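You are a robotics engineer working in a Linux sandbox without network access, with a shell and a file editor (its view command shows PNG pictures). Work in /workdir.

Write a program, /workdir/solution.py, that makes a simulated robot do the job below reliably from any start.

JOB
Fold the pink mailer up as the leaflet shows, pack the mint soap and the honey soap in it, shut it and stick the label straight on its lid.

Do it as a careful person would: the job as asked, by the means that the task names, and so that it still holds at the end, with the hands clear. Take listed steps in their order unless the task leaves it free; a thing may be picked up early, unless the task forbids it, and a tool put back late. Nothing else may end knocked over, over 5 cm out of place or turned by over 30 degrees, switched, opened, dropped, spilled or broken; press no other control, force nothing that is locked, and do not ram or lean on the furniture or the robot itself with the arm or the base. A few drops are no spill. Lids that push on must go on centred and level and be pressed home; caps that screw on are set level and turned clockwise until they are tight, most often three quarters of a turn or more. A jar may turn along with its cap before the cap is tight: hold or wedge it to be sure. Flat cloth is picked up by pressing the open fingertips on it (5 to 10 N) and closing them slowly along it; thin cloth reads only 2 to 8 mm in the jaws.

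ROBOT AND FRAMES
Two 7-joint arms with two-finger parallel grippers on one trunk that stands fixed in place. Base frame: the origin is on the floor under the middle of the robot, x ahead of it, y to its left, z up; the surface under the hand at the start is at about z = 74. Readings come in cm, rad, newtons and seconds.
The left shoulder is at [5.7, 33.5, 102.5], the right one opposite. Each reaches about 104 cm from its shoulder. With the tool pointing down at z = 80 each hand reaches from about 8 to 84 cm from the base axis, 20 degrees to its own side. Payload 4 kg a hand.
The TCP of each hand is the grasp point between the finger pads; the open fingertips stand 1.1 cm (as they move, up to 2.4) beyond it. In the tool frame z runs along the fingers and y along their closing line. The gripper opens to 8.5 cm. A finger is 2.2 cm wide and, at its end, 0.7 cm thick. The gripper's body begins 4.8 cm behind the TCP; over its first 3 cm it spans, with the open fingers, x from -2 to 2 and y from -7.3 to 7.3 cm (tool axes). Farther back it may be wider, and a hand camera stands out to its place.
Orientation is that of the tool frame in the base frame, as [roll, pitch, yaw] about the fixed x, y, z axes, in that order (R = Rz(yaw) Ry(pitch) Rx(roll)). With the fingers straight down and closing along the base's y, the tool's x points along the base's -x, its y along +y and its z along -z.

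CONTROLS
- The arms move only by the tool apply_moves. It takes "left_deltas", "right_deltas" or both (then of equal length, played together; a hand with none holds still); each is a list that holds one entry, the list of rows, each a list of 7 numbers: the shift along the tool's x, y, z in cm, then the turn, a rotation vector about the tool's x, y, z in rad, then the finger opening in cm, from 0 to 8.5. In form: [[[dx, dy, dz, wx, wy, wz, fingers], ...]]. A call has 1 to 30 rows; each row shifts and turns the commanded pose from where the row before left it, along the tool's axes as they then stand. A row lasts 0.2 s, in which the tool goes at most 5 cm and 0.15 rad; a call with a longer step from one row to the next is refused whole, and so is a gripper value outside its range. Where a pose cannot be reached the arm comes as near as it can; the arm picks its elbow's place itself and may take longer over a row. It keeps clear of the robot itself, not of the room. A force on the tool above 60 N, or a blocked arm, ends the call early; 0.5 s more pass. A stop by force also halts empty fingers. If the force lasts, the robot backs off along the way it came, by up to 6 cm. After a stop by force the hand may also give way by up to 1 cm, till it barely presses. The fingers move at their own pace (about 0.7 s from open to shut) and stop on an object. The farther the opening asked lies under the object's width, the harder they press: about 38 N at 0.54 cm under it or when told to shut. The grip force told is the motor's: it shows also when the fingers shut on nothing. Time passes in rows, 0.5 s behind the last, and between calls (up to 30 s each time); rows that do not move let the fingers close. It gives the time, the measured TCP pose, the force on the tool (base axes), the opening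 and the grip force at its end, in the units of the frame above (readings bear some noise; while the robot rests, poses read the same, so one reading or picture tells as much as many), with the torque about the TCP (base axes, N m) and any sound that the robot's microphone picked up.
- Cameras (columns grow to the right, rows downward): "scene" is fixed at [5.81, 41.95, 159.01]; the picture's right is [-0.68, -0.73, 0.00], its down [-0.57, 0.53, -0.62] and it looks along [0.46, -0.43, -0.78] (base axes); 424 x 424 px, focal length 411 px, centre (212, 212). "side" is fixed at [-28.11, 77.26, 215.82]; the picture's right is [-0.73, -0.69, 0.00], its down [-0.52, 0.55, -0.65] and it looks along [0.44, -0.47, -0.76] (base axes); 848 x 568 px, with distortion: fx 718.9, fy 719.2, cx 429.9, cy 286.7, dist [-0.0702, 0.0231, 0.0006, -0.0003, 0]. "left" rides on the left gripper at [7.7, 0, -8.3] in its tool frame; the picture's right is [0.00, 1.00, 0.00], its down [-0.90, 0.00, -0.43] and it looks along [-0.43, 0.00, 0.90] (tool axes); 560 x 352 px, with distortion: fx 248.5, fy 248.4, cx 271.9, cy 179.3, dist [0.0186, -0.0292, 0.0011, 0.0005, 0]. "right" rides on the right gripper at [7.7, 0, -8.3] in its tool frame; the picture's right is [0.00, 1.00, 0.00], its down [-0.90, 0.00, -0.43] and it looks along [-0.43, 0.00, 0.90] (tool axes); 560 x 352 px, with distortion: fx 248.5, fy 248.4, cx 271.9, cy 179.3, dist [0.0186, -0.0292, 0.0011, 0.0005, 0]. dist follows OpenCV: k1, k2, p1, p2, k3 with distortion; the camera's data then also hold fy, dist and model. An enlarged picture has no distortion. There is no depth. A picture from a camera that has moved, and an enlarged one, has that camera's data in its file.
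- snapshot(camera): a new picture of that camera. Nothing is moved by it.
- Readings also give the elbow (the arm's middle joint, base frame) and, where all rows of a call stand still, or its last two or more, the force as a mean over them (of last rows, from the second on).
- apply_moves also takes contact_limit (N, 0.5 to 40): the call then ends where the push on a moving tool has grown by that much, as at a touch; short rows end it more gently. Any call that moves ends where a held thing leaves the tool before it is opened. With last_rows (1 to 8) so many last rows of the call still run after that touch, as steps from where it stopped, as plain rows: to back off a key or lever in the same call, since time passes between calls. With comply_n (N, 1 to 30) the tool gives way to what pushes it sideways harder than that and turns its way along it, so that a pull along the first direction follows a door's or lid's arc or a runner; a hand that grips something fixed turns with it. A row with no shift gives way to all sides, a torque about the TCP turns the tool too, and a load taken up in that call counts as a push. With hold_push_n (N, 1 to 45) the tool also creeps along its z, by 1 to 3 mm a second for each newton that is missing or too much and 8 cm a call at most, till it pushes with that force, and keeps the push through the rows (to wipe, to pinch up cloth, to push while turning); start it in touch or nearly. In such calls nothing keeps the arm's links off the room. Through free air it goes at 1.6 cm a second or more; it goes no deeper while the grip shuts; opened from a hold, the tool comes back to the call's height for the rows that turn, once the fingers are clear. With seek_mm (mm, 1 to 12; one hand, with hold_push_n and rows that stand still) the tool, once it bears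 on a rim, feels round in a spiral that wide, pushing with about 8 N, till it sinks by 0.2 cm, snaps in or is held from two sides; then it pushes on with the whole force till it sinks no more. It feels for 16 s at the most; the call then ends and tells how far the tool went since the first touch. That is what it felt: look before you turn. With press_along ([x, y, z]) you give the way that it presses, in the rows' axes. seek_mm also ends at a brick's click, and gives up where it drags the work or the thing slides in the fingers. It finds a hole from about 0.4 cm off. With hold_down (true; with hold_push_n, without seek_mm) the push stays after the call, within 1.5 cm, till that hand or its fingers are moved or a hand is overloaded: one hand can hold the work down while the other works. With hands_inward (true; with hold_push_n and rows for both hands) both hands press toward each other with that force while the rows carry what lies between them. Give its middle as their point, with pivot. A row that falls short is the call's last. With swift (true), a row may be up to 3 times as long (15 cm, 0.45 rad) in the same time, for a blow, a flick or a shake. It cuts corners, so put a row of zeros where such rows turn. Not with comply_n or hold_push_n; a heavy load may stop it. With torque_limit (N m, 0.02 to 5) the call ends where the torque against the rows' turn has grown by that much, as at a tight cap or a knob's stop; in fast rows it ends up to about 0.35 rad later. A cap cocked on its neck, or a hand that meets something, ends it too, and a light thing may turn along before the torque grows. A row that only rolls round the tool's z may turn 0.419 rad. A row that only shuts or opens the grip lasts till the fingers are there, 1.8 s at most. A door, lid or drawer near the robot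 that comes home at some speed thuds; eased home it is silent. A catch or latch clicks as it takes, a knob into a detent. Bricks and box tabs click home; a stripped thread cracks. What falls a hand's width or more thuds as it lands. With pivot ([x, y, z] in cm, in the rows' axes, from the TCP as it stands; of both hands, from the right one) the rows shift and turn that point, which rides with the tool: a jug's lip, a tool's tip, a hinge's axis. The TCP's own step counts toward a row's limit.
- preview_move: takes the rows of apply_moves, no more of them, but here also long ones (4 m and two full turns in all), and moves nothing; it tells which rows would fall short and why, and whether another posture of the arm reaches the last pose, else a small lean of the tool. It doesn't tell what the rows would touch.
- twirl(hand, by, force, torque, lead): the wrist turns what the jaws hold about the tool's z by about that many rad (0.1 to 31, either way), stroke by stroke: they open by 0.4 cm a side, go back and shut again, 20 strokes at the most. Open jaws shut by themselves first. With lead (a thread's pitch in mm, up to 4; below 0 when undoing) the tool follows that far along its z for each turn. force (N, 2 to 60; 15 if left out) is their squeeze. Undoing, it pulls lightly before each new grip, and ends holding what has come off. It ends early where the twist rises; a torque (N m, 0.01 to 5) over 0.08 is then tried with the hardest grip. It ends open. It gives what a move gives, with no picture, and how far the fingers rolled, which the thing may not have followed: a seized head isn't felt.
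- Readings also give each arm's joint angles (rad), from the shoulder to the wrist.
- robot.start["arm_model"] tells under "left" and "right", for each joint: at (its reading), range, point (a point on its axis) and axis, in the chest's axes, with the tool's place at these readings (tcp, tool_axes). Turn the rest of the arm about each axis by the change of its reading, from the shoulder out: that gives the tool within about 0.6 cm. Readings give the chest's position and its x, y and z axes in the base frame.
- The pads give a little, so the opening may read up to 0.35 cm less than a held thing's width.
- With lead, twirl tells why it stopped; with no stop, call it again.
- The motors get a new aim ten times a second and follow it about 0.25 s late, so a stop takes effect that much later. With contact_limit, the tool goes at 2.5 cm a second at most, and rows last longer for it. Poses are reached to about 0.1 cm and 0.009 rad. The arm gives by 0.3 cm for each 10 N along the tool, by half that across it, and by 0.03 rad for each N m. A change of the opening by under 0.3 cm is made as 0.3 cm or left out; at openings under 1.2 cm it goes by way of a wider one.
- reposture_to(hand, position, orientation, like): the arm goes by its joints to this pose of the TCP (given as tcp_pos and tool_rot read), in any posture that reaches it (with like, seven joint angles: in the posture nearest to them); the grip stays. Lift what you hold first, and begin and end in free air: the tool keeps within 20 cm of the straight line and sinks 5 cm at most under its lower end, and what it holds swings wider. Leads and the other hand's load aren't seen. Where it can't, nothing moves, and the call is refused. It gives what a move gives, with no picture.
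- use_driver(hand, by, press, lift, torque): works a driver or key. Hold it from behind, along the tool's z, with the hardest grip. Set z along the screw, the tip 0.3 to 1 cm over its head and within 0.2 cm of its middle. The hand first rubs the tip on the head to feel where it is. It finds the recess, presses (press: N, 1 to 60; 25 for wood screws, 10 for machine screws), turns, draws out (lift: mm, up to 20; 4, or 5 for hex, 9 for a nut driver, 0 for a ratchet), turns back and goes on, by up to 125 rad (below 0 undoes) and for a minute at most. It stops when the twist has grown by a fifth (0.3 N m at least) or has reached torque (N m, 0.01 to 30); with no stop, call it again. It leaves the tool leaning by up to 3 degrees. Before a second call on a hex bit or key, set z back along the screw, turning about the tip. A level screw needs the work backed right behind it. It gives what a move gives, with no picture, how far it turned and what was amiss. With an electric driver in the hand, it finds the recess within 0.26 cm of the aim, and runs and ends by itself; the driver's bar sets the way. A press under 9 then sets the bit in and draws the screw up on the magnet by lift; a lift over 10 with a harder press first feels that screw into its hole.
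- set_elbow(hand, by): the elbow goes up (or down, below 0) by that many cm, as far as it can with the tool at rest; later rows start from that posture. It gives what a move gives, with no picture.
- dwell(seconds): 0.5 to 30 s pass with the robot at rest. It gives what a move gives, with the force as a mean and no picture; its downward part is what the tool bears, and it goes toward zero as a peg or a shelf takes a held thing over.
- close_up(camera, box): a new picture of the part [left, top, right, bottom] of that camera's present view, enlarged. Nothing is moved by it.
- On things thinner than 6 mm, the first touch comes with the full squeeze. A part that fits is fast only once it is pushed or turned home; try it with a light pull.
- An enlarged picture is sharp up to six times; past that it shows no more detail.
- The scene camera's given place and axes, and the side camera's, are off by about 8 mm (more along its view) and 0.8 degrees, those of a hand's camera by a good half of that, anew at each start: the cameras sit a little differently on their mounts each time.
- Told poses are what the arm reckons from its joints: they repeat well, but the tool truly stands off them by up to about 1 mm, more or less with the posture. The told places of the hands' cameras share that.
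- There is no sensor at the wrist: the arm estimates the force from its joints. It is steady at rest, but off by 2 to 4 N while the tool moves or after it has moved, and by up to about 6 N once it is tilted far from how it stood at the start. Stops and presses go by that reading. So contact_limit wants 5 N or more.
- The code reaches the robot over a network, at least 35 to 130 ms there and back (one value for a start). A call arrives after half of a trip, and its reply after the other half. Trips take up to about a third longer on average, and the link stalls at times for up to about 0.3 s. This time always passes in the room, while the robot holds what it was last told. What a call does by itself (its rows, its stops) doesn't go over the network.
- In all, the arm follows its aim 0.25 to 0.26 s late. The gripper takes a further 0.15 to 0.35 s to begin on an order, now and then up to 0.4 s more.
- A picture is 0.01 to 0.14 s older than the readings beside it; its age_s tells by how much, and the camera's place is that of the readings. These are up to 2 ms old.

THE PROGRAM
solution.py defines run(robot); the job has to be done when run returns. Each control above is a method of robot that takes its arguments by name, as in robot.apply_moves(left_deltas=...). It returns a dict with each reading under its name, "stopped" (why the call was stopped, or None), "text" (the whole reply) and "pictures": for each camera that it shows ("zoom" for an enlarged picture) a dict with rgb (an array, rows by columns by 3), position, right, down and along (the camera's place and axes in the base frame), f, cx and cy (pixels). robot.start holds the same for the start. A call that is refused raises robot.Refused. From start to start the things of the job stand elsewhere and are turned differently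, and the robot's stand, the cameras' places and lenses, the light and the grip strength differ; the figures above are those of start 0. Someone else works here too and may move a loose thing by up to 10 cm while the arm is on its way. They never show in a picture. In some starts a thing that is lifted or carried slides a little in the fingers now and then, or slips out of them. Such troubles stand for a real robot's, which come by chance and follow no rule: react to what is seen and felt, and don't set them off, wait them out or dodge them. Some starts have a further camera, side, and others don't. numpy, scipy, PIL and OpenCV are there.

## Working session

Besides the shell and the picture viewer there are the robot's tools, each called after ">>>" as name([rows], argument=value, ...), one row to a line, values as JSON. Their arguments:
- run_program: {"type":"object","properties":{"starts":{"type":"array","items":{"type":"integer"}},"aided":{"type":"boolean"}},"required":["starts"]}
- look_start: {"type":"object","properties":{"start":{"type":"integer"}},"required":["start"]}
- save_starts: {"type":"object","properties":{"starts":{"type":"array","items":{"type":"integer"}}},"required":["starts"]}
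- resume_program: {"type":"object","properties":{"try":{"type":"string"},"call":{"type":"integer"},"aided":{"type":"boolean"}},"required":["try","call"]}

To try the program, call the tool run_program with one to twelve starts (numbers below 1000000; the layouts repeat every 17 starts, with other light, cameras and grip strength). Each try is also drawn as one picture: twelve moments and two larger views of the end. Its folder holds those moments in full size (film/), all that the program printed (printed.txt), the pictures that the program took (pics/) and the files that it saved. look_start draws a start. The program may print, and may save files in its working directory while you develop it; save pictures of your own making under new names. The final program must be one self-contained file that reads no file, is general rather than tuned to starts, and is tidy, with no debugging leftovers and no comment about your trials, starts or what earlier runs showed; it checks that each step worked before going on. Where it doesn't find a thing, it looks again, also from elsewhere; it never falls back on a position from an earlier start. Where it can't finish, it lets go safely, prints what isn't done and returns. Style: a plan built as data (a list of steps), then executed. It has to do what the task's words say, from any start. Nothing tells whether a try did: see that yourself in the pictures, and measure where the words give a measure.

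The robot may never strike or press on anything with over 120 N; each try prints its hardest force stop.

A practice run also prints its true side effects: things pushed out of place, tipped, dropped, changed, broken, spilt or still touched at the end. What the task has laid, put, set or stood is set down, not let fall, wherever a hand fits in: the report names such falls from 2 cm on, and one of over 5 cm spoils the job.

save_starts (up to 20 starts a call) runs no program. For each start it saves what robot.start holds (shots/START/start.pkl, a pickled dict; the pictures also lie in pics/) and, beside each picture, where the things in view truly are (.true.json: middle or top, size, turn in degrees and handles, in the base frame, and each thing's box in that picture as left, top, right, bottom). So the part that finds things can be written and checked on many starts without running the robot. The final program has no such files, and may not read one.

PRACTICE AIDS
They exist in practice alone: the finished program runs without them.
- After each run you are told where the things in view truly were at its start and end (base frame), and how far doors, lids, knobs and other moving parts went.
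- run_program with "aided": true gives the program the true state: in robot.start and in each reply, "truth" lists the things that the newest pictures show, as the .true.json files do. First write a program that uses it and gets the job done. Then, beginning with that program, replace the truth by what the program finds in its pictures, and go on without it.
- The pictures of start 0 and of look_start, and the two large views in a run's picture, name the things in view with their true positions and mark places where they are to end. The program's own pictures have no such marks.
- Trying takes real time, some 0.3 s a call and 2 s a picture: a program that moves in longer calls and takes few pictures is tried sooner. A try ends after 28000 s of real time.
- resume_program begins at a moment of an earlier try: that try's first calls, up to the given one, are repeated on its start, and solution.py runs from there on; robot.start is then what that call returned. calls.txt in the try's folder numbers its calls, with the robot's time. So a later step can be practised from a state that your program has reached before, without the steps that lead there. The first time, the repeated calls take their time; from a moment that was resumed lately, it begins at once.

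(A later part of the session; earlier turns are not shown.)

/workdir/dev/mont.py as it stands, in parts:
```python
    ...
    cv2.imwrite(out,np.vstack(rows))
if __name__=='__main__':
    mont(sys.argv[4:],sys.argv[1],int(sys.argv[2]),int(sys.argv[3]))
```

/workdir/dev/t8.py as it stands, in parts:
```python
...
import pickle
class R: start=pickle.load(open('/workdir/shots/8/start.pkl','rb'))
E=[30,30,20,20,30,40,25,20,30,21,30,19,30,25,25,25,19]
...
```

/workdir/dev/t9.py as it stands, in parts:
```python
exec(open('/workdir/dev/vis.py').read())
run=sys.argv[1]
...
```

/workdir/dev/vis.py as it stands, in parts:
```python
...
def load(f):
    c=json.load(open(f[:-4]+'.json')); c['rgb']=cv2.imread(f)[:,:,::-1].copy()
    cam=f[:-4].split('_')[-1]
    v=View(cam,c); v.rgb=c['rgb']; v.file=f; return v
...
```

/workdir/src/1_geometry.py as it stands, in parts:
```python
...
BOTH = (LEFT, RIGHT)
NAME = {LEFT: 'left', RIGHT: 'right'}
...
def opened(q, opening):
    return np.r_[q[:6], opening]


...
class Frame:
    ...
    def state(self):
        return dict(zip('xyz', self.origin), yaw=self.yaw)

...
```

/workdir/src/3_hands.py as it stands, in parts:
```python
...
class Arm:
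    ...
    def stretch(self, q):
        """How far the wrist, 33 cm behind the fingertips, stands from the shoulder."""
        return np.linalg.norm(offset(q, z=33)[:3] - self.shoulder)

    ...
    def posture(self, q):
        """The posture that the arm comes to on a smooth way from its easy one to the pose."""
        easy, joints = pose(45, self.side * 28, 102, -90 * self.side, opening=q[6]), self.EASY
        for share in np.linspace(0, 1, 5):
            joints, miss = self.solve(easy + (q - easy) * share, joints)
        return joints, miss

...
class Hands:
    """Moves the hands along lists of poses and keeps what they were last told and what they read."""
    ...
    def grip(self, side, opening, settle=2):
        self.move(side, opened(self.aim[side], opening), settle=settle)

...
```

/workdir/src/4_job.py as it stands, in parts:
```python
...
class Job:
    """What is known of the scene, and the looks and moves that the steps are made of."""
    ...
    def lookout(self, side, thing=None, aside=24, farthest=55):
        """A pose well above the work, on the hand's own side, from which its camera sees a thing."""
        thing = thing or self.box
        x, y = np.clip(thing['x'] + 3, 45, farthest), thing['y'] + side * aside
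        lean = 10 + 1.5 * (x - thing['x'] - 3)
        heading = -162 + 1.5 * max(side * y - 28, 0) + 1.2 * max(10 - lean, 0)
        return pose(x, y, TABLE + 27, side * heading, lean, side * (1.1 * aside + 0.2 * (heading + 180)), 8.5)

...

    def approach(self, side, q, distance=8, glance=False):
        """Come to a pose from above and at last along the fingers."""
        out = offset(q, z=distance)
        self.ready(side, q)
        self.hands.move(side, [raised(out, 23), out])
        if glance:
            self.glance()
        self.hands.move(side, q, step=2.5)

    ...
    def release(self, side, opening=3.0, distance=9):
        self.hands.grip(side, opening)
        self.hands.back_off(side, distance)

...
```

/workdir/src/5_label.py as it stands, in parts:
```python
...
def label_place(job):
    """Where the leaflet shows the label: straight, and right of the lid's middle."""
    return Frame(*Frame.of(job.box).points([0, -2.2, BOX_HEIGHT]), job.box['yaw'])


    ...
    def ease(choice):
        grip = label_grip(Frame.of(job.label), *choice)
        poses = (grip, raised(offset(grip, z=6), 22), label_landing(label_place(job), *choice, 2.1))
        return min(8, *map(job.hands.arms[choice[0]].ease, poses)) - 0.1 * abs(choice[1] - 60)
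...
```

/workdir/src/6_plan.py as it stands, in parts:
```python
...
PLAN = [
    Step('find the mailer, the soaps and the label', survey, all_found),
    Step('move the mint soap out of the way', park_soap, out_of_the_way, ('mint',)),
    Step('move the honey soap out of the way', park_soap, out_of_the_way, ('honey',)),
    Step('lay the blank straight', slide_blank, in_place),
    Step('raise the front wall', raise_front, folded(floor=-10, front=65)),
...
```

View /workdir/pics/m.png

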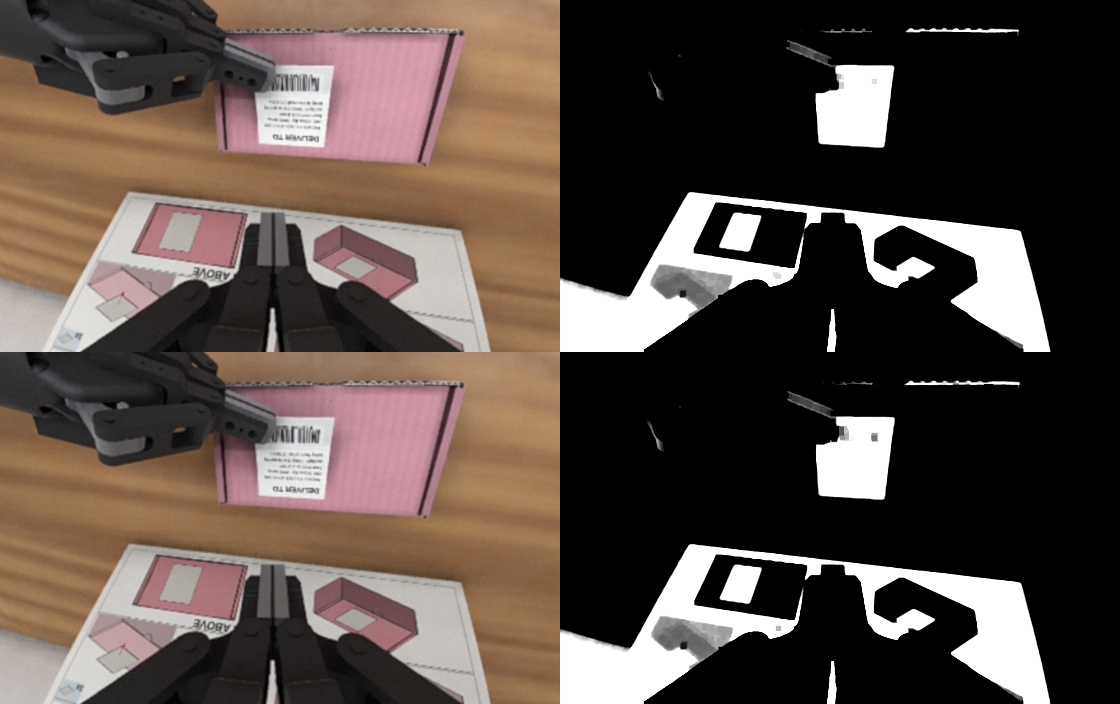

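```bash
cd /workdir
cat > dev/dry.py <<'E'
exec(open('/workdir/dev/vis.py').read())
import pickle,traceback
class R: start=pickle.load(open('/workdir/shots/8/start.pkl','rb'))
REC=[]
def note(side,q):
    fr=[f for f in traceback.extract_stack() if f.filename=='main' and f.name not in('move','grip','lift','back_off','rise_to','ready','approach','release','press','pinch')]
    REC.append((side,q,f'{fr[-1].name}:{fr[-1].lineno}' if fr else ''))
def move(self,side,way,other=None,**k):
    for h,w in ((side,way),(-side,other)):
        if w is not None:
            for q in np.atleast_2d(w): note(h,q); self.aim[h]=q
def reposture(self,side,q): q=opened(q,self.aim[side][6]); note(side,q); self.aim[side]=q
Hands.move=move; Hands.reposture=reposture; Hands.wait=lambda s,t:None
Job.glance=lambda s,*a,**k:None; Job.measure=lambda s,*a:None; Job.views=lambda s,*a:[]
Job.pinch=lambda s,side,*a: s.hands.grip(side,0)
def steps(x,y,yaw,which,bx=None):
    job=Job(R); 
    for i in which:
        st=PLAN[i]; REC.clear()
        job.box=dict(x=x,y=y,z=74,yaw=yaw,back=12 if i==5 else 85 if i>5 else 0); job.box_place=dict(x=x,y=y,yaw=0) if bx is None else bx
        for h in BOTH: job.hands.aim[h]=job.lookout(h)
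        job.label=label_place(job).state(); job.hands.heard='click'
        st.action(job,*st.subject)
        seen={}
        for h,q,w in REC:
            key=(h,tuple((q[:6]/[2,2,2,8,8,8]).round()))
            if key not in seen: seen[key]=(job.hands.arms[h].ease(q),h,w,job.hands.arms[h].stretch(q),q)
        if not seen: continue
        e,h,w,s,q=min(seen.values(),key=lambda v:v[0])
        if e<float(os.environ.get('LIM',2)): print(f'  box {x},{y},{yaw} step {i} {st.text[:22]}: ease {e:.1f} {NAME[h]} {w} stretch {s:.1f}',q.round(),job.hands.arms[h].posture(q)[0])
if __name__=='__main__':
    which=eval(sys.argv[1])
    for b in sys.argv[2:]: steps(*eval(b),which)
E
time python3 dev/dry.py '[7,8,9,10,13,14,15,16,19]' 48,-3,0 48.9,16,3 50,9,0 47,5,0 2>&1 | cut -c1-220;  python3 dev/dry.py '[4,5]' 34,-3,0 34,16,0 42.5,-3,0 42.5,14,0 52.5,9,0 | cut -c1-220
```

```text
  box 48,-3,0 step 9 roll the left wall ove: ease 0.5 left straighten_back:1032 stretch 70.5 [ 66.   0.  99. -90.   0.  15.   0.] [ 0.22  1.01 -0.77  0.51  0.42  1.6   0.97]
  box 48,-3,0 step 10 roll the right wall ov: ease 1.9 right straighten_back:1032 stretch 69.1 [ 66.  -6.  99.  90.   0. -15.   0.] [ 0.08  0.94 -0.77  0.68  0.38  1.54  1.03]
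  box 48.9,16,3 step 10 roll the right wall ov: ease -112.0 right straighten_back:1032 stretch 78.2 [ 67.  14.  99.  93.   1. -15.   0.] [ 0.74  1.45 -0.66  0.06  0.55  2.01  1.35]
  box 48.9,16,3 step 16 shut the lid: ease -54.3 right shut_lid:1190 stretch 75.2 [53. 19. 96. 93.  0.  0.  3.] [ 0.94  1.33 -0.63  0.06  0.72  2.01  0.96]
  box 48.9,16,3 step 19 press the label on: ease -0.2 right press_label:1329 stretch 71.2 [ 52.  14.  97. 183.   0.   0.   0.] [ 0.64  1.02 -0.78  0.5   0.65  1.74  2.2 ]
  box 50,9,0 step 9 roll the left wall ove: ease 1.9 left straighten_back:1032 stretch 69.1 [ 68.  12.  99. -90.   0.  15.   0.] [-0.01  0.95 -0.76  0.64  0.36  1.58  1.14]
  box 50,9,0 step 10 roll the right wall ov: ease -64.4 right straighten_back:1032 stretch 75.0 [ 68.   6.  99.  90.   0. -15.   0.] [ 0.56  1.31 -0.69  0.06  0.53  2.01  1.19]
  box 50,9,0 step 16 shut the lid: ease -0.1 right shut_lid:1190 stretch 71.1 [54. 12. 96. 90.  0.  0.  3.] [ 0.6   1.03 -0.76  0.51  0.64  1.71  0.63]
  box 47,5,0 step 10 roll the right wall ov: ease 0.1 right straighten_back:1032 stretch 70.9 [ 65.   2.  99.  90.   0. -15.   0.] [ 0.25  1.   -0.78  0.52  0.43  1.59  0.94]
  box 34,-3,0 step 4 raise the front wall: ease 1.7 right raise_front:917 stretch 28.3 [ 21.  -5.  75. 180. -25.   0.   0.] [ 0.86  0.94 -1.02  2.4   1.49  1.2   0.09]
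  box 34,-3,0 step 5 raise the back wall: ease 0.3 left raise_back:958 stretch 26.3 [ 32.  10.  75. -90.   0.  42.   0.] [-0.6   1.08 -0.85  2.44  0.03 -0.12  1.61]
  box 34,16,0 step 5 raise the back wall: ease -14.7 left raise_back:947 stretch 45.8 [  45.   40.  101. -180.  -10.    0.    0.] [-0.98  0.19 -0.89  1.79  0.14  1.07  3.02]
  box 42.5,14,0 step 5 raise the back wall: ease -10.5 left raise_back:947 stretch 45.9 [  46.   38.  101. -180.  -10.    0.    0.] [-0.85  0.17 -0.81  1.78  0.13  1.07  3.02]
  box 52.5,9,0 step 5 raise the back wall: ease -0.8 right raise_back:962 stretch 71.8 [ 62.   9.  97.  90.   0. -10.   0.] [ 0.44  1.06 -0.76  0.43  0.53  1.64  0.82]
real	0m15.400s
user	0m15.558s
sys	0m0.041s
```

```bash
cd /workdir; for s in 0 1 11; do sed -n '/STEP 16/,/STEP 17/p' runs/051_start$s/log.txt | cut -c1-150 | grep -v look; done; grep -c straighten runs/051_start*/log.txt; grep -h -A1 'STEP [67] ' runs/051_start*/printed.txt | head -0; grep -h -B1 'STEP [6789] ' runs/051_start*/printed.txt | grep look | cut -c1-140
```

```text
STEP 16 call 413 t806 shut the lid
    414 t808 rise_to:646 l[ 0 -2  0]g8.47 r[ 0  4 -2]g3.37 lbe89 lfe89 li91 lo90 lt88 lw88 L-1 ro90 rt88 rw86 T56 box[ 0.1 -0.1] 0/0 
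    416 t816 shut_lid:1190 l[ 0 -2 -2]g8.47 r[0 2 0]g3.37 B90 lbe89 lfe89 li91 lo90 lt88 lw88 L-1 rt88 rw86 T56 box[ 0.1 -0.1] 0/0 
  glance@418 ag 0.97 d 0.08 -0.1
    419 t818 shut_lid:1192 l[ 0 -2 -2]g8.47 r[-1  2 -1]g3.41 B90 F89 lbe89 lfe89 li91 lo90 lt88 lw88 L4 rw86 T108 box[ 0.1 -0.1] 0/0 
    420 t822 shut_lid:1193 l[ 0 -2 -1]g8.47 r[ 1 -1  0]g3.41 B91 F89 lbe89 lfe89 li91 lo90 lt88 lw88 L68 rw88 T104 box[ 0.4 -0.1] 0/0 
    421 t824 shut_lid:1196 l[ 0 -3 -1]g8.47 r[ 1 -1  1]g6.01 B91 F89 lbe89 lfe89 li91 lo90 lt88 lw88 L68 rw88 T104 box[ 0.1 -0.1] 1/0 
    422 t826 shut_lid:1197 l[ 0 -3 -1]g8.47 r[ 0 -1  3]g6.01 B91 F89 lbe89 lfe89 li91 lo90 lt88 lw89 L90 rfe89 T89 box[-0.3 -0.1] 2/0 
    423 t827 shut_lid:1198 l[ 0 -2 -1]g8.47 r[ 0 -2  7]g6.05 B91 F89 lbe89 lfe89 li91 lo90 lt88 lw89 L91 rfe89 T88 box[-0.3 -0.1] 2/0 
    424 t828 lift:587 l[ 0 -3 -1]g8.47 r[-1  0 -2]g6.01 B91 F89 lbe89 lfe89 li91 lo90 lt88 lw89 L91 rt88 T88 box[-0.3 -0.1] 2/0 
    425 t831 rise_to:646 l[ 0 -2  0]g8.47 r[-1  2 -2]g8.51 lbe89 li91 lo90 lt88 lw89 rbe89 rfe89 ri91 ro90 rt88 rw89 box[-0.3 -0.1] 2/0 
  peak 7
STEP 17 call 428 t836 take the label
STEP 16 call 365 t693 shut the lid
    366 t695 rise_to:646 l[ 1 -1  1]g8.51 r[-1  1  0]g3.44 lbe89 lfe89 li91 lo90 lt89 lw87 L-1 rt88 rw85 T55 box[0.1 0.1] -0/0 
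    368 t702 shut_lid:1190 l[1 0 0]g8.51 r[ 1  0 -1]g3.44 B89 lbe89 lfe89 li91 lo90 lt89 lw87 L-1 rt88 rw85 T55 box[0.1 0.1] -0/0 
  glance@370 ag 0.95 d 0.02 0.0
    371 t705 shut_lid:1192 l[1 0 0]g8.51 r[-1  1  4]g3.44 B90 F89 lbe89 lfe89 li91 lo90 lt89 lw87 L5 rw85 T107 box[0.1 0.1] -0/0 
    372 t709 shut_lid:1193 l[0 0 0]g8.51 r[2 1 3]g3.44 B91 F89 lbe89 lfe89 li91 lo90 lt89 lw88 L66 rw88 T105 box[0.3 0.1] -0/0 
    373 t710 shut_lid:1196 l[0 0 0]g8.51 r[1 0 0]g5.99 B91 F89 lbe89 lfe89 li91 lo90 lt89 lw88 L67 rw88 T105 box[-0.1  0.1] 2/0 
    374 t712 shut_lid:1197 l[0 0 0]g8.51 r[ 1 -1  3]g5.99 B91 F89 lbe89 lfe89 li91 lo90 lt89 lw89 L89 rfe89 T90 box[-0.5  0.2] 2/0 
    375 t713 shut_lid:1198 l[0 0 0]g8.51 r[ 0 -2  6]g5.99 B91 F89 lbe89 lfe89 li91 lo90 lt89 lw89 L91 rfe89 T88 box[-0.5  0.2] 2/0 
    376 t714 lift:587 l[0 0 0]g8.51 r[0 1 0]g5.96 B91 F89 lbe89 lfe89 li91 lo90 lt89 lw89 L91 rt88 T88 box[-0.5  0.2] 2/0 
    377 t717 rise_to:646 l[2 1 1]g8.51 r[-1  1  1]g8.51 lbe89 li91 lo90 lt89 lw89 rbe89 rfe89 ri91 ro90 rt88 rw89 box[-0.5  0.2] 2/0 
  peak 7
STEP 17 call 380 t723 take the label
STEP 16 call 384 t743 shut the lid
    385 t744 rise_to:646 l[ 0 -1  2]g8.51 r[ 1 -2 -4]g3.36 lbe89 lfe89 li91 lo90 lt88 lw88 L-1 ro90 rt88 rw87 T56 box[-0.   0.1] 0/0 
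    387 t752 shut_lid:1190 l[ 0 -1  1]g8.51 r[ 1 -1 -1]g3.36 B90 lbe89 lfe89 li91 lo90 lt88 lw88 L-1 rt88 rw87 T56 box[-0.   0.1] 0/0 
  glance@389 ag 0.94 d 0.07 0.1
    390 t754 shut_lid:1192 l[ 0 -1  1]g8.51 r[-1 -1  0]g3.36 B90 F89 lbe89 lfe89 li91 lo90 lt88 lw88 L5 rw87 T110 box[-0.   0.1] 0/0 
    391 t758 shut_lid:1193 l[ 0 -1  1]g8.51 r[ 0  1 -1]g3.44 B91 F89 lbe89 lfe89 li91 lo90 lt88 lw88 L67 rw88 T106 box[0.4 0.1] 0/0 
    392 t760 shut_lid:1196 l[ 0 -1  0]g8.51 r[-1 -1 -2]g6.05 B91 F89 lbe89 lfe89 li91 lo90 lt88 lw88 L67 rw88 T104 box[-0.2  0.1] 1/0 
    393 t762 shut_lid:1197 l[ 0 -1  0]g8.51 r[ 0 -1  2]g6.08 B91 F89 lbe89 lfe89 li91 lo90 lt88 lw89 L91 rfe89 T88 box[-0.8  0.2] 2/0 
    394 t763 shut_lid:1198 l[ 0 -1  0]g8.51 r[ 0 -2  5]g6.13 B91 F89 lbe89 lfe89 li91 lo90 lt88 lw89 L91 rfe89 T88 box[-0.8  0.2] 2/0 
    395 t764 lift:587 l[ 0 -1  0]g8.51 r[ 0  0 -2]g6.05 B91 F89 lbe89 lfe89 li91 lo90 lt88 lw89 L91 rt88 T88 box[-0.8  0.2] 2/0 
    396 t767 rise_to:646 l[-1  0  1]g8.51 r[ 0 -1 -2]g8.51 lbe89 li91 lo90 lt88 lw89 rbe89 rfe89 ri91 ro90 rt88 rw89 box[-0.8  0.2] 2/0 
  peak 5
STEP 17 call 399 t772 take the label
runs/051_start0/log.txt:3
runs/051_start1/log.txt:3
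runs/051_start11/log.txt:3
runs/051_start3/log.txt:3
  look@148 (42.4 -0.8 -1.6) ag 0.97 err -0.08 0.01 0.4 F1/? F80/? B92/? lbe0/-10 rbe0/-10
  look@164 (48.0 -0.8 -0.4) ag 0.95 err -0.04 0.07 -0.4 F83/? B89/? lbe0/-10 rbe0/-10
  look@192 (47.9 -0.9 -0.6) ag 0.98 err -0.08 0.04 0.4 F84/? B82/? lfe89/92 lbe91/89 rbe0/-10
  look@220 (47.9 -0.8 -0.4) ag 1.00 err -0.09 0.07 -0.4 F84/? B82/? lfe90/92 lbe90/89 rfe90/92 rbe99/90
  look@118 (42.3 10.9 1.7) ag 0.95 err -0.06 0.05 -0.3 F0/? F82/? B91/? lbe0/-9 rbe0/-9
  look@134 (47.9 10.9 0.2) ag 0.94 err 0.00 -0.04 0.2 F83/? B89/? lbe0/-9 rbe0/-9
  look@162 (47.8 10.8 0.4) ag 0.95 err -0.02 -0.05 0.4 F83/? B81/? lfe90/89 lbe94/91 rbe0/-9
  look@190 (47.9 10.9 1.0) ag 0.97 err 0.00 0.03 0.0 F84/? B83/? lfe90/89 lbe90/91 rfe90/? rbe91/86
  look@136 (33.8 8.4 -1.1) ag 0.93 err 0.00 -0.12 -0.1 F2/? F82/? B93/? lbe0/-9 rbe0/-9
  look@152 (48.0 8.3 0.1) ag 0.92 err -0.01 -0.06 0.1 F84/? B88/? lbe0/-9 rbe0/-9
  look@180 (48.0 8.3 0.2) ag 0.82 err -0.04 -0.13 0.2 F84/? B81/? lfe91/90 lbe94/89 rbe0/-9
  look@208 (48.1 8.3 0.4) ag 0.86 err -0.04 -0.07 0.4 F85/? B81/? lfe90/90 lbe90/89 rfe90/91 rbe99/87
  look@119 (35.3 15.9 1.5) ag 0.88 err 0.12 -0.08 0.5 F2/? F82/? B92/? lbe0/-8 rbe0/-8
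  look@135 (48.1 15.9 0.1) ag 0.91 err 0.14 -0.09 0.1 F84/? B89/? lbe0/-8 rbe0/-8
  look@163 (48.2 15.8 0.2) ag 0.91 err 0.13 -0.15 0.2 F85/? B81/? lfe91/? lbe93/89 rbe0/-8
  look@191 (48.3 16.0 0.6) ag 0.94 err 0.13 -0.05 0.6 F85/? B83/? lfe90/92 lbe90/89 rfe90/? rbe92/88
```

```bash
cd /workdir; sed -n '/STEP 9/,/STEP 11/p' runs/051_start3/log.txt | cut -c1-190
```

```text
STEP 9 call 191 t401 roll the left wall over
    192 t403 rise_to:646 l[ 0  0 -2]g8.51 r[ 0 -1  0]g4.00 lbe89 lfe92 lt1 L1 rbe88 box[-0.1  0. ] -1/0 
    194 t410 approach:697 l[ 2  0 -2]g8.51 r[1 0 0]g4.00 B82 F84 lfe92 L1 rbe88 rfe91 box[-0.1  0. ] -1/0 
  glance@196 ag 0.90 d 0.05 0.1
    197 t411 approach:700 l[ 2  0 -2]g8.51 r[ 0 -1  0]g4.00 B82 F84 lbe89 lfe92 L1 rbe88 rfe91 box[-0.1  0. ] -1/0 
    198 t413 grip:584 l[ 2  0 -2]g8.51 r[ 0  0 -1]g1.33 B82 F84 lbe89 lfe92 L1 rbe88 rfe91 box[-0.1  0. ] -1/0 
    199 t414 grip:584 l[ 2  0 -2]g8.51 r[ 1 -1  0]g0.18 B82 F89 lbe89 lfe92 L1 rbe88 rfe91 box[-0.  0.] -1/0 
    200 t416 rise_to:646 l[ 1  1 -2]g0.00 r[ 1 -1  0]g0.18 B82 F89 lbe89 lfe92 L1 rbe88 rfe91 box[-0.  0.] -1/0 
    202 t423 straighten_back:1032 l[-2 -1 -2]g0.00 r[ 0 -1 -1]g0.18 B82 F89 lfe92 L1 rbe88 rfe91 box[0.1 0. ] -1/0 
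    203 t426 straighten_back:1033 l[ 0 -1 -1]g0.00 r[0 0 0]g0.18 B92 F90 lfe92 L4 rbe88 rfe91 box[-0.  0.] 0/1 
    204 t428 straighten_back:1034 l[-1 -2 -1]g0.00 r[0 0 0]g0.18 B89 F89 lfe92 L1 rbe88 rfe91 box[-0.  0.] -1/0 
    206 t433 roll_wall:1055 l[ 0  0 -2]g0.00 r[0 0 1]g0.18 B88 F89 lt1 L1 rbe88 rfe91 ro22 rt1 box[ 0.1 -0.8] -1/22 
    207 t434 roll_wall:1056 l[2 0 0]g0.00 r[ 0 -2  1]g0.18 B88 F89 lfe92 lo1 lt1 L1 rbe88 rfe91 ro22 rt1 box[ 0.1 -0.9] -1/22 
    208 t436 roll_wall:1057 l[ 0 -1 -3]g0.00 r[0 0 0]g0.18 B88 F89 lbe89 lfe92 li6 lo49 lt7 rbe88 rfe91 ro7 box[-0.  -0.1] -1/0 
    209 t437 roll_wall:1058 l[ 1  2 -2]g4.51 r[1 0 0]g0.18 B88 F89 lbe89 lfe92 li4 lo86 lt4 rbe88 rfe91 ro7 box[-0.  -0.1] -1/0 
    210 t441 roll_wall:1059 l[-1 -2 -2]g1.70 r[1 0 0]g0.18 B88 F89 lbe89 lfe89 li62 lo89 lt101 rbe88 rfe91 ro7 box[-0.   0.1] -1/0 
    211 t442 latch_wall:1076 l[-2 -3 -1]g1.52 r[0 2 0]g0.18 B88 F89 lbe89 lfe89 li73 lo89 lt93 rbe88 rfe91 ro7 box[-0.   0.2] -1/0 
    212 t445 grip:584 l[-1  0  0]g0.63 r[0 0 0]g0.18 B88 F90 lbe90 lfe90 li106 lo90 lt74 rbe88 rfe91 ro7 box[-0.  0.] 0/0 
    213 t446 grip:584 l[-2  0  0]g1.33 r[0 0 0]g0.18 B88 F89 lbe89 lfe89 li100 lo90 lt79 rbe88 rfe91 ro7 box[-0.  -0.1] -1/0 
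    214 t448 latch_wall:1079 l[-1 -4  2]g1.41 r[ 1  3 -1]g0.18 B88 F89 lbe89 lfe89 li93 lo90 lt87 rbe88 rfe91 ro7 box[-0.1  0.2] 0/0 
    215 t450 latch_wall:1080 l[-3  0  0]g2.48 r[0 0 0]g0.18 B88 F89 lbe89 lfe89 li92 lo90 lt87 rbe88 rfe91 ro7 box[-0.  -0.1] -1/0 
    216 t451 back_off:590 l[-2 -1 -1]g2.48 r[0 1 0]g0.18 B88 F89 lbe89 lfe89 li92 lo90 lt87 rbe88 rfe91 ro7 box[-0.  -0.1] -1/0 
    217 t453 latch_wall:1084 l[-1 -2 -1]g0.00 r[0 1 0]g0.18 F89 lbe89 lfe89 li92 lo90 lt87 L1 rbe88 rfe91 ro7 box[-0.  -0.1] -1/0 
    218 t455 latch_wall:1084 l[-5 -1 12]g0.00 r[1 0 0]g0.18 F89 lbe89 lfe89 li91 lo90 lt89 L1 rbe88 rfe91 ro7 box[-0.  -0.1] -1/0 heard: click
    219 t457 latch_wall:1089 l[-2 -1  0]g0.00 r[-1 -1  0]g0.18 B88 F89 lt89 L1 rbe88 rfe91 ro7 rt1 box[-0.  -0.1] -1/0 
    220 t458 grip:584 l[-3 -1  0]g0.00 r[0 0 0]g3.00 B88 F89 lt89 L1 rbe88 rfe91 ro7 rt1 box[-0.  -0.1] -1/0 
    221 t460 back_off:590 l[-1 -2  0]g0.00 r[ 1 -1  1]g3.00 F89 lt89 L1 rbe88 rfe91 ro7 rt1 box[-0.  -0.1] -1/0 
    222 t463 rise_to:646 l[-1 -2 -1]g8.51 r[2 0 0]g3.00 B88 F89 lt89 L1 rbe88 rfe91 ro7 rt1 box[-0.  -0.1] -1/0 
    224 t474 rise_to:646 l[ 1 -1 -2]g8.51 r[2 0 0]g8.47 lbe89 li91 lo90 lt89 rbe88 rt1 box[-0.  -0.1] -1/0 
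  look@227 (48.5 15.7 0.6) ag 0.88 err 0.15 -0.23 0.6 F89/? B89/? lfe90/? lbe90/89 lo87/90 lt90/89 li90/91 rfe90/? rbe90/88
  peak 13
STEP 10 call 227 t479 roll the right wall over
    228 t481 rise_to:646 l[ 1  0 -1]g4.00 r[1 0 0]g8.47 lt89 L1 rbe88 rfe91 ro7 rt1 box[-0.1  0.2] -1/0 
    230 t487 approach:697 l[0 0 0]g4.00 r[1 0 1]g8.47 B88 F89 lbe89 lfe89 li91 lo90 lt89 L1 rfe91 box[-0.1  0.2] -1/0 
  glance@232 ag 0.92 d 0.31 -0.1
    233 t489 approach:700 l[ 0 -1 -1]g4.00 r[ 1 -1  0]g8.47 B88 F89 lbe89 lfe89 li91 lo90 lt89 L1 rbe88 rfe91 box[-0.1  0.2] -1/0 
    234 t490 grip:584 l[ 0  0 -1]g1.29 r[1 0 0]g8.47 B88 F89 lbe89 lfe89 li91 lo90 lt89 L1 rbe88 rfe91 box[-0.1  0.2] -1/0 
    235 t492 grip:584 l[ 0  0 -1]g0.18 r[ 1 -1  0]g8.47 B88 F89 lbe89 lfe89 li91 lo90 lt89 L1 rbe88 rfe91 box[0.1 0.3] 0/0 
    236 t493 rise_to:646 l[-1  0 -1]g0.18 r[1 0 0]g1.37 B88 F89 lbe89 lfe89 li91 lo90 lt89 L1 rbe88 rfe91 box[0.1 0.3] 0/0 
    238 t503 roll_wall:1055 l[ 1 -2  1]g0.18 r[0 1 0]g0.00 B88 F89 lbe89 lfe89 li91 lo90 lt89 L1 rt1 box[0.1 1. ] 0/22 
    239 t504 roll_wall:1056 l[ 1 -2  1]g0.18 r[0 0 1]g0.00 B88 F89 lbe89 lfe89 li91 lo90 lt89 L1 ro7 rt1 box[0.1 1. ] 0/22 
    240 t506 roll_wall:1057 l[-1  0  1]g0.18 r[ 0 -1  0]g0.00 F89 lbe89 lfe89 li91 lo90 lt89 rfe91 ri6 ro47 rt7 box[0.1 0.3] 0/0 
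    241 t507 roll_wall:1058 l[-1 -1 -1]g0.18 r[ 0 -1  0]g4.51 F89 lfe89 li91 lo90 lt89 rbe89 rfe91 ri4 ro84 rt5 box[0.1 0.3] 0/0 
    242 t512 roll_wall:1059 l[ 0 -3 -1]g0.18 r[ 0  3 -1]g1.85 F89 lfe89 li91 lo90 lt89 rbe90 rfe90 ri60 ro90 rt102 box[0.1 0.2] 0/0 
    243 t513 latch_wall:1076 l[ 0 -5 -1]g0.18 r[-2  5  1]g1.55 F89 lfe89 li91 lo90 lt89 rbe89 rfe89 ri65 ro89 rt99 box[0. 0.] 0/0 
    244 t514 grip:584 l[ 0 -3 -3]g0.18 r[-2  3  2]g0.63 F89 lfe89 li91 lo90 lt89 rbe89 rfe89 ri106 ro90 rt74 box[0.1 0.2] 0/0 
    245 t516 grip:584 l[-1 -1 -2]g0.18 r[ 1  0 -1]g1.29 F89 lfe89 li91 lo90 lt89 rbe89 rfe89 ri96 ro90 rt83 box[0.1 0.3] 0/0 
    246 t518 latch_wall:1079 l[-1 -8 -2]g0.18 r[0 6 3]g1.37 F89 lbe89 lfe89 li91 lo90 lt89 rbe89 rfe89 ri91 ro90 rt90 box[-0.1  0. ] 0/0 heard: click
    247 t519 latch_wall:1080 l[-1  2 -1]g0.18 r[ 1  0 -2]g2.44 F89 lbe89 lfe89 li91 lo90 lt89 rbe89 rfe89 ri90 ro90 rt89 box[0.1 0.3] 0/0 
    248 t520 back_off:590 l[-1  2 -1]g0.18 r[ 0 -1 -1]g2.44 F89 lbe89 lfe89 li91 lo90 lt89 rfe89 ri90 ro90 rt89 box[0.1 0.3] 0/0 
    249 t522 latch_wall:1089 l[0 3 0]g0.18 r[ 0  0 -1]g0.00 B89 F89 lbe89 lfe89 li91 lo90 lt89 L1 box[0.1 0.3] 0/0 
    250 t524 grip:584 l[ 0  1 -1]g3.00 r[ 0  0 -1]g0.00 B89 F89 lbe89 lfe89 li91 lo90 lt89 L1 box[0.1 0.3] 0/0 
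    251 t525 back_off:590 l[-1  1 -2]g3.00 r[ 0  0 -1]g0.00 F89 lbe89 lfe89 li91 lo90 lt89 L1 rt89 box[0.1 0.3] 0/0 
    252 t527 rise_to:646 l[ 0  1 -1]g8.47 r[ 0  0 -1]g0.00 B89 F89 L1 rbe89 rfe89 ri90 ro90 rt89 box[0.1 0.3] 0/0 
    254 t533 rise_to:646 l[ 1  0 -2]g8.47 r[ 0  0 -1]g8.51 lbe89 li91 lo90 lt89 rbe89 ro90 rt89 box[0.1 0.3] 0/0 
  look@257 (48.7 15.9 1.5) ag 0.97 err 0.17 -0.07 0.5 F89/? B91/? lfe90/? lbe90/89 lo90/90 lt90/89 li90/91 rfe90/? rbe90/89 ro90/90 rt90/89 ri90/?
  peak 8
STEP 11 call 257 t541 pack the mint soap
```

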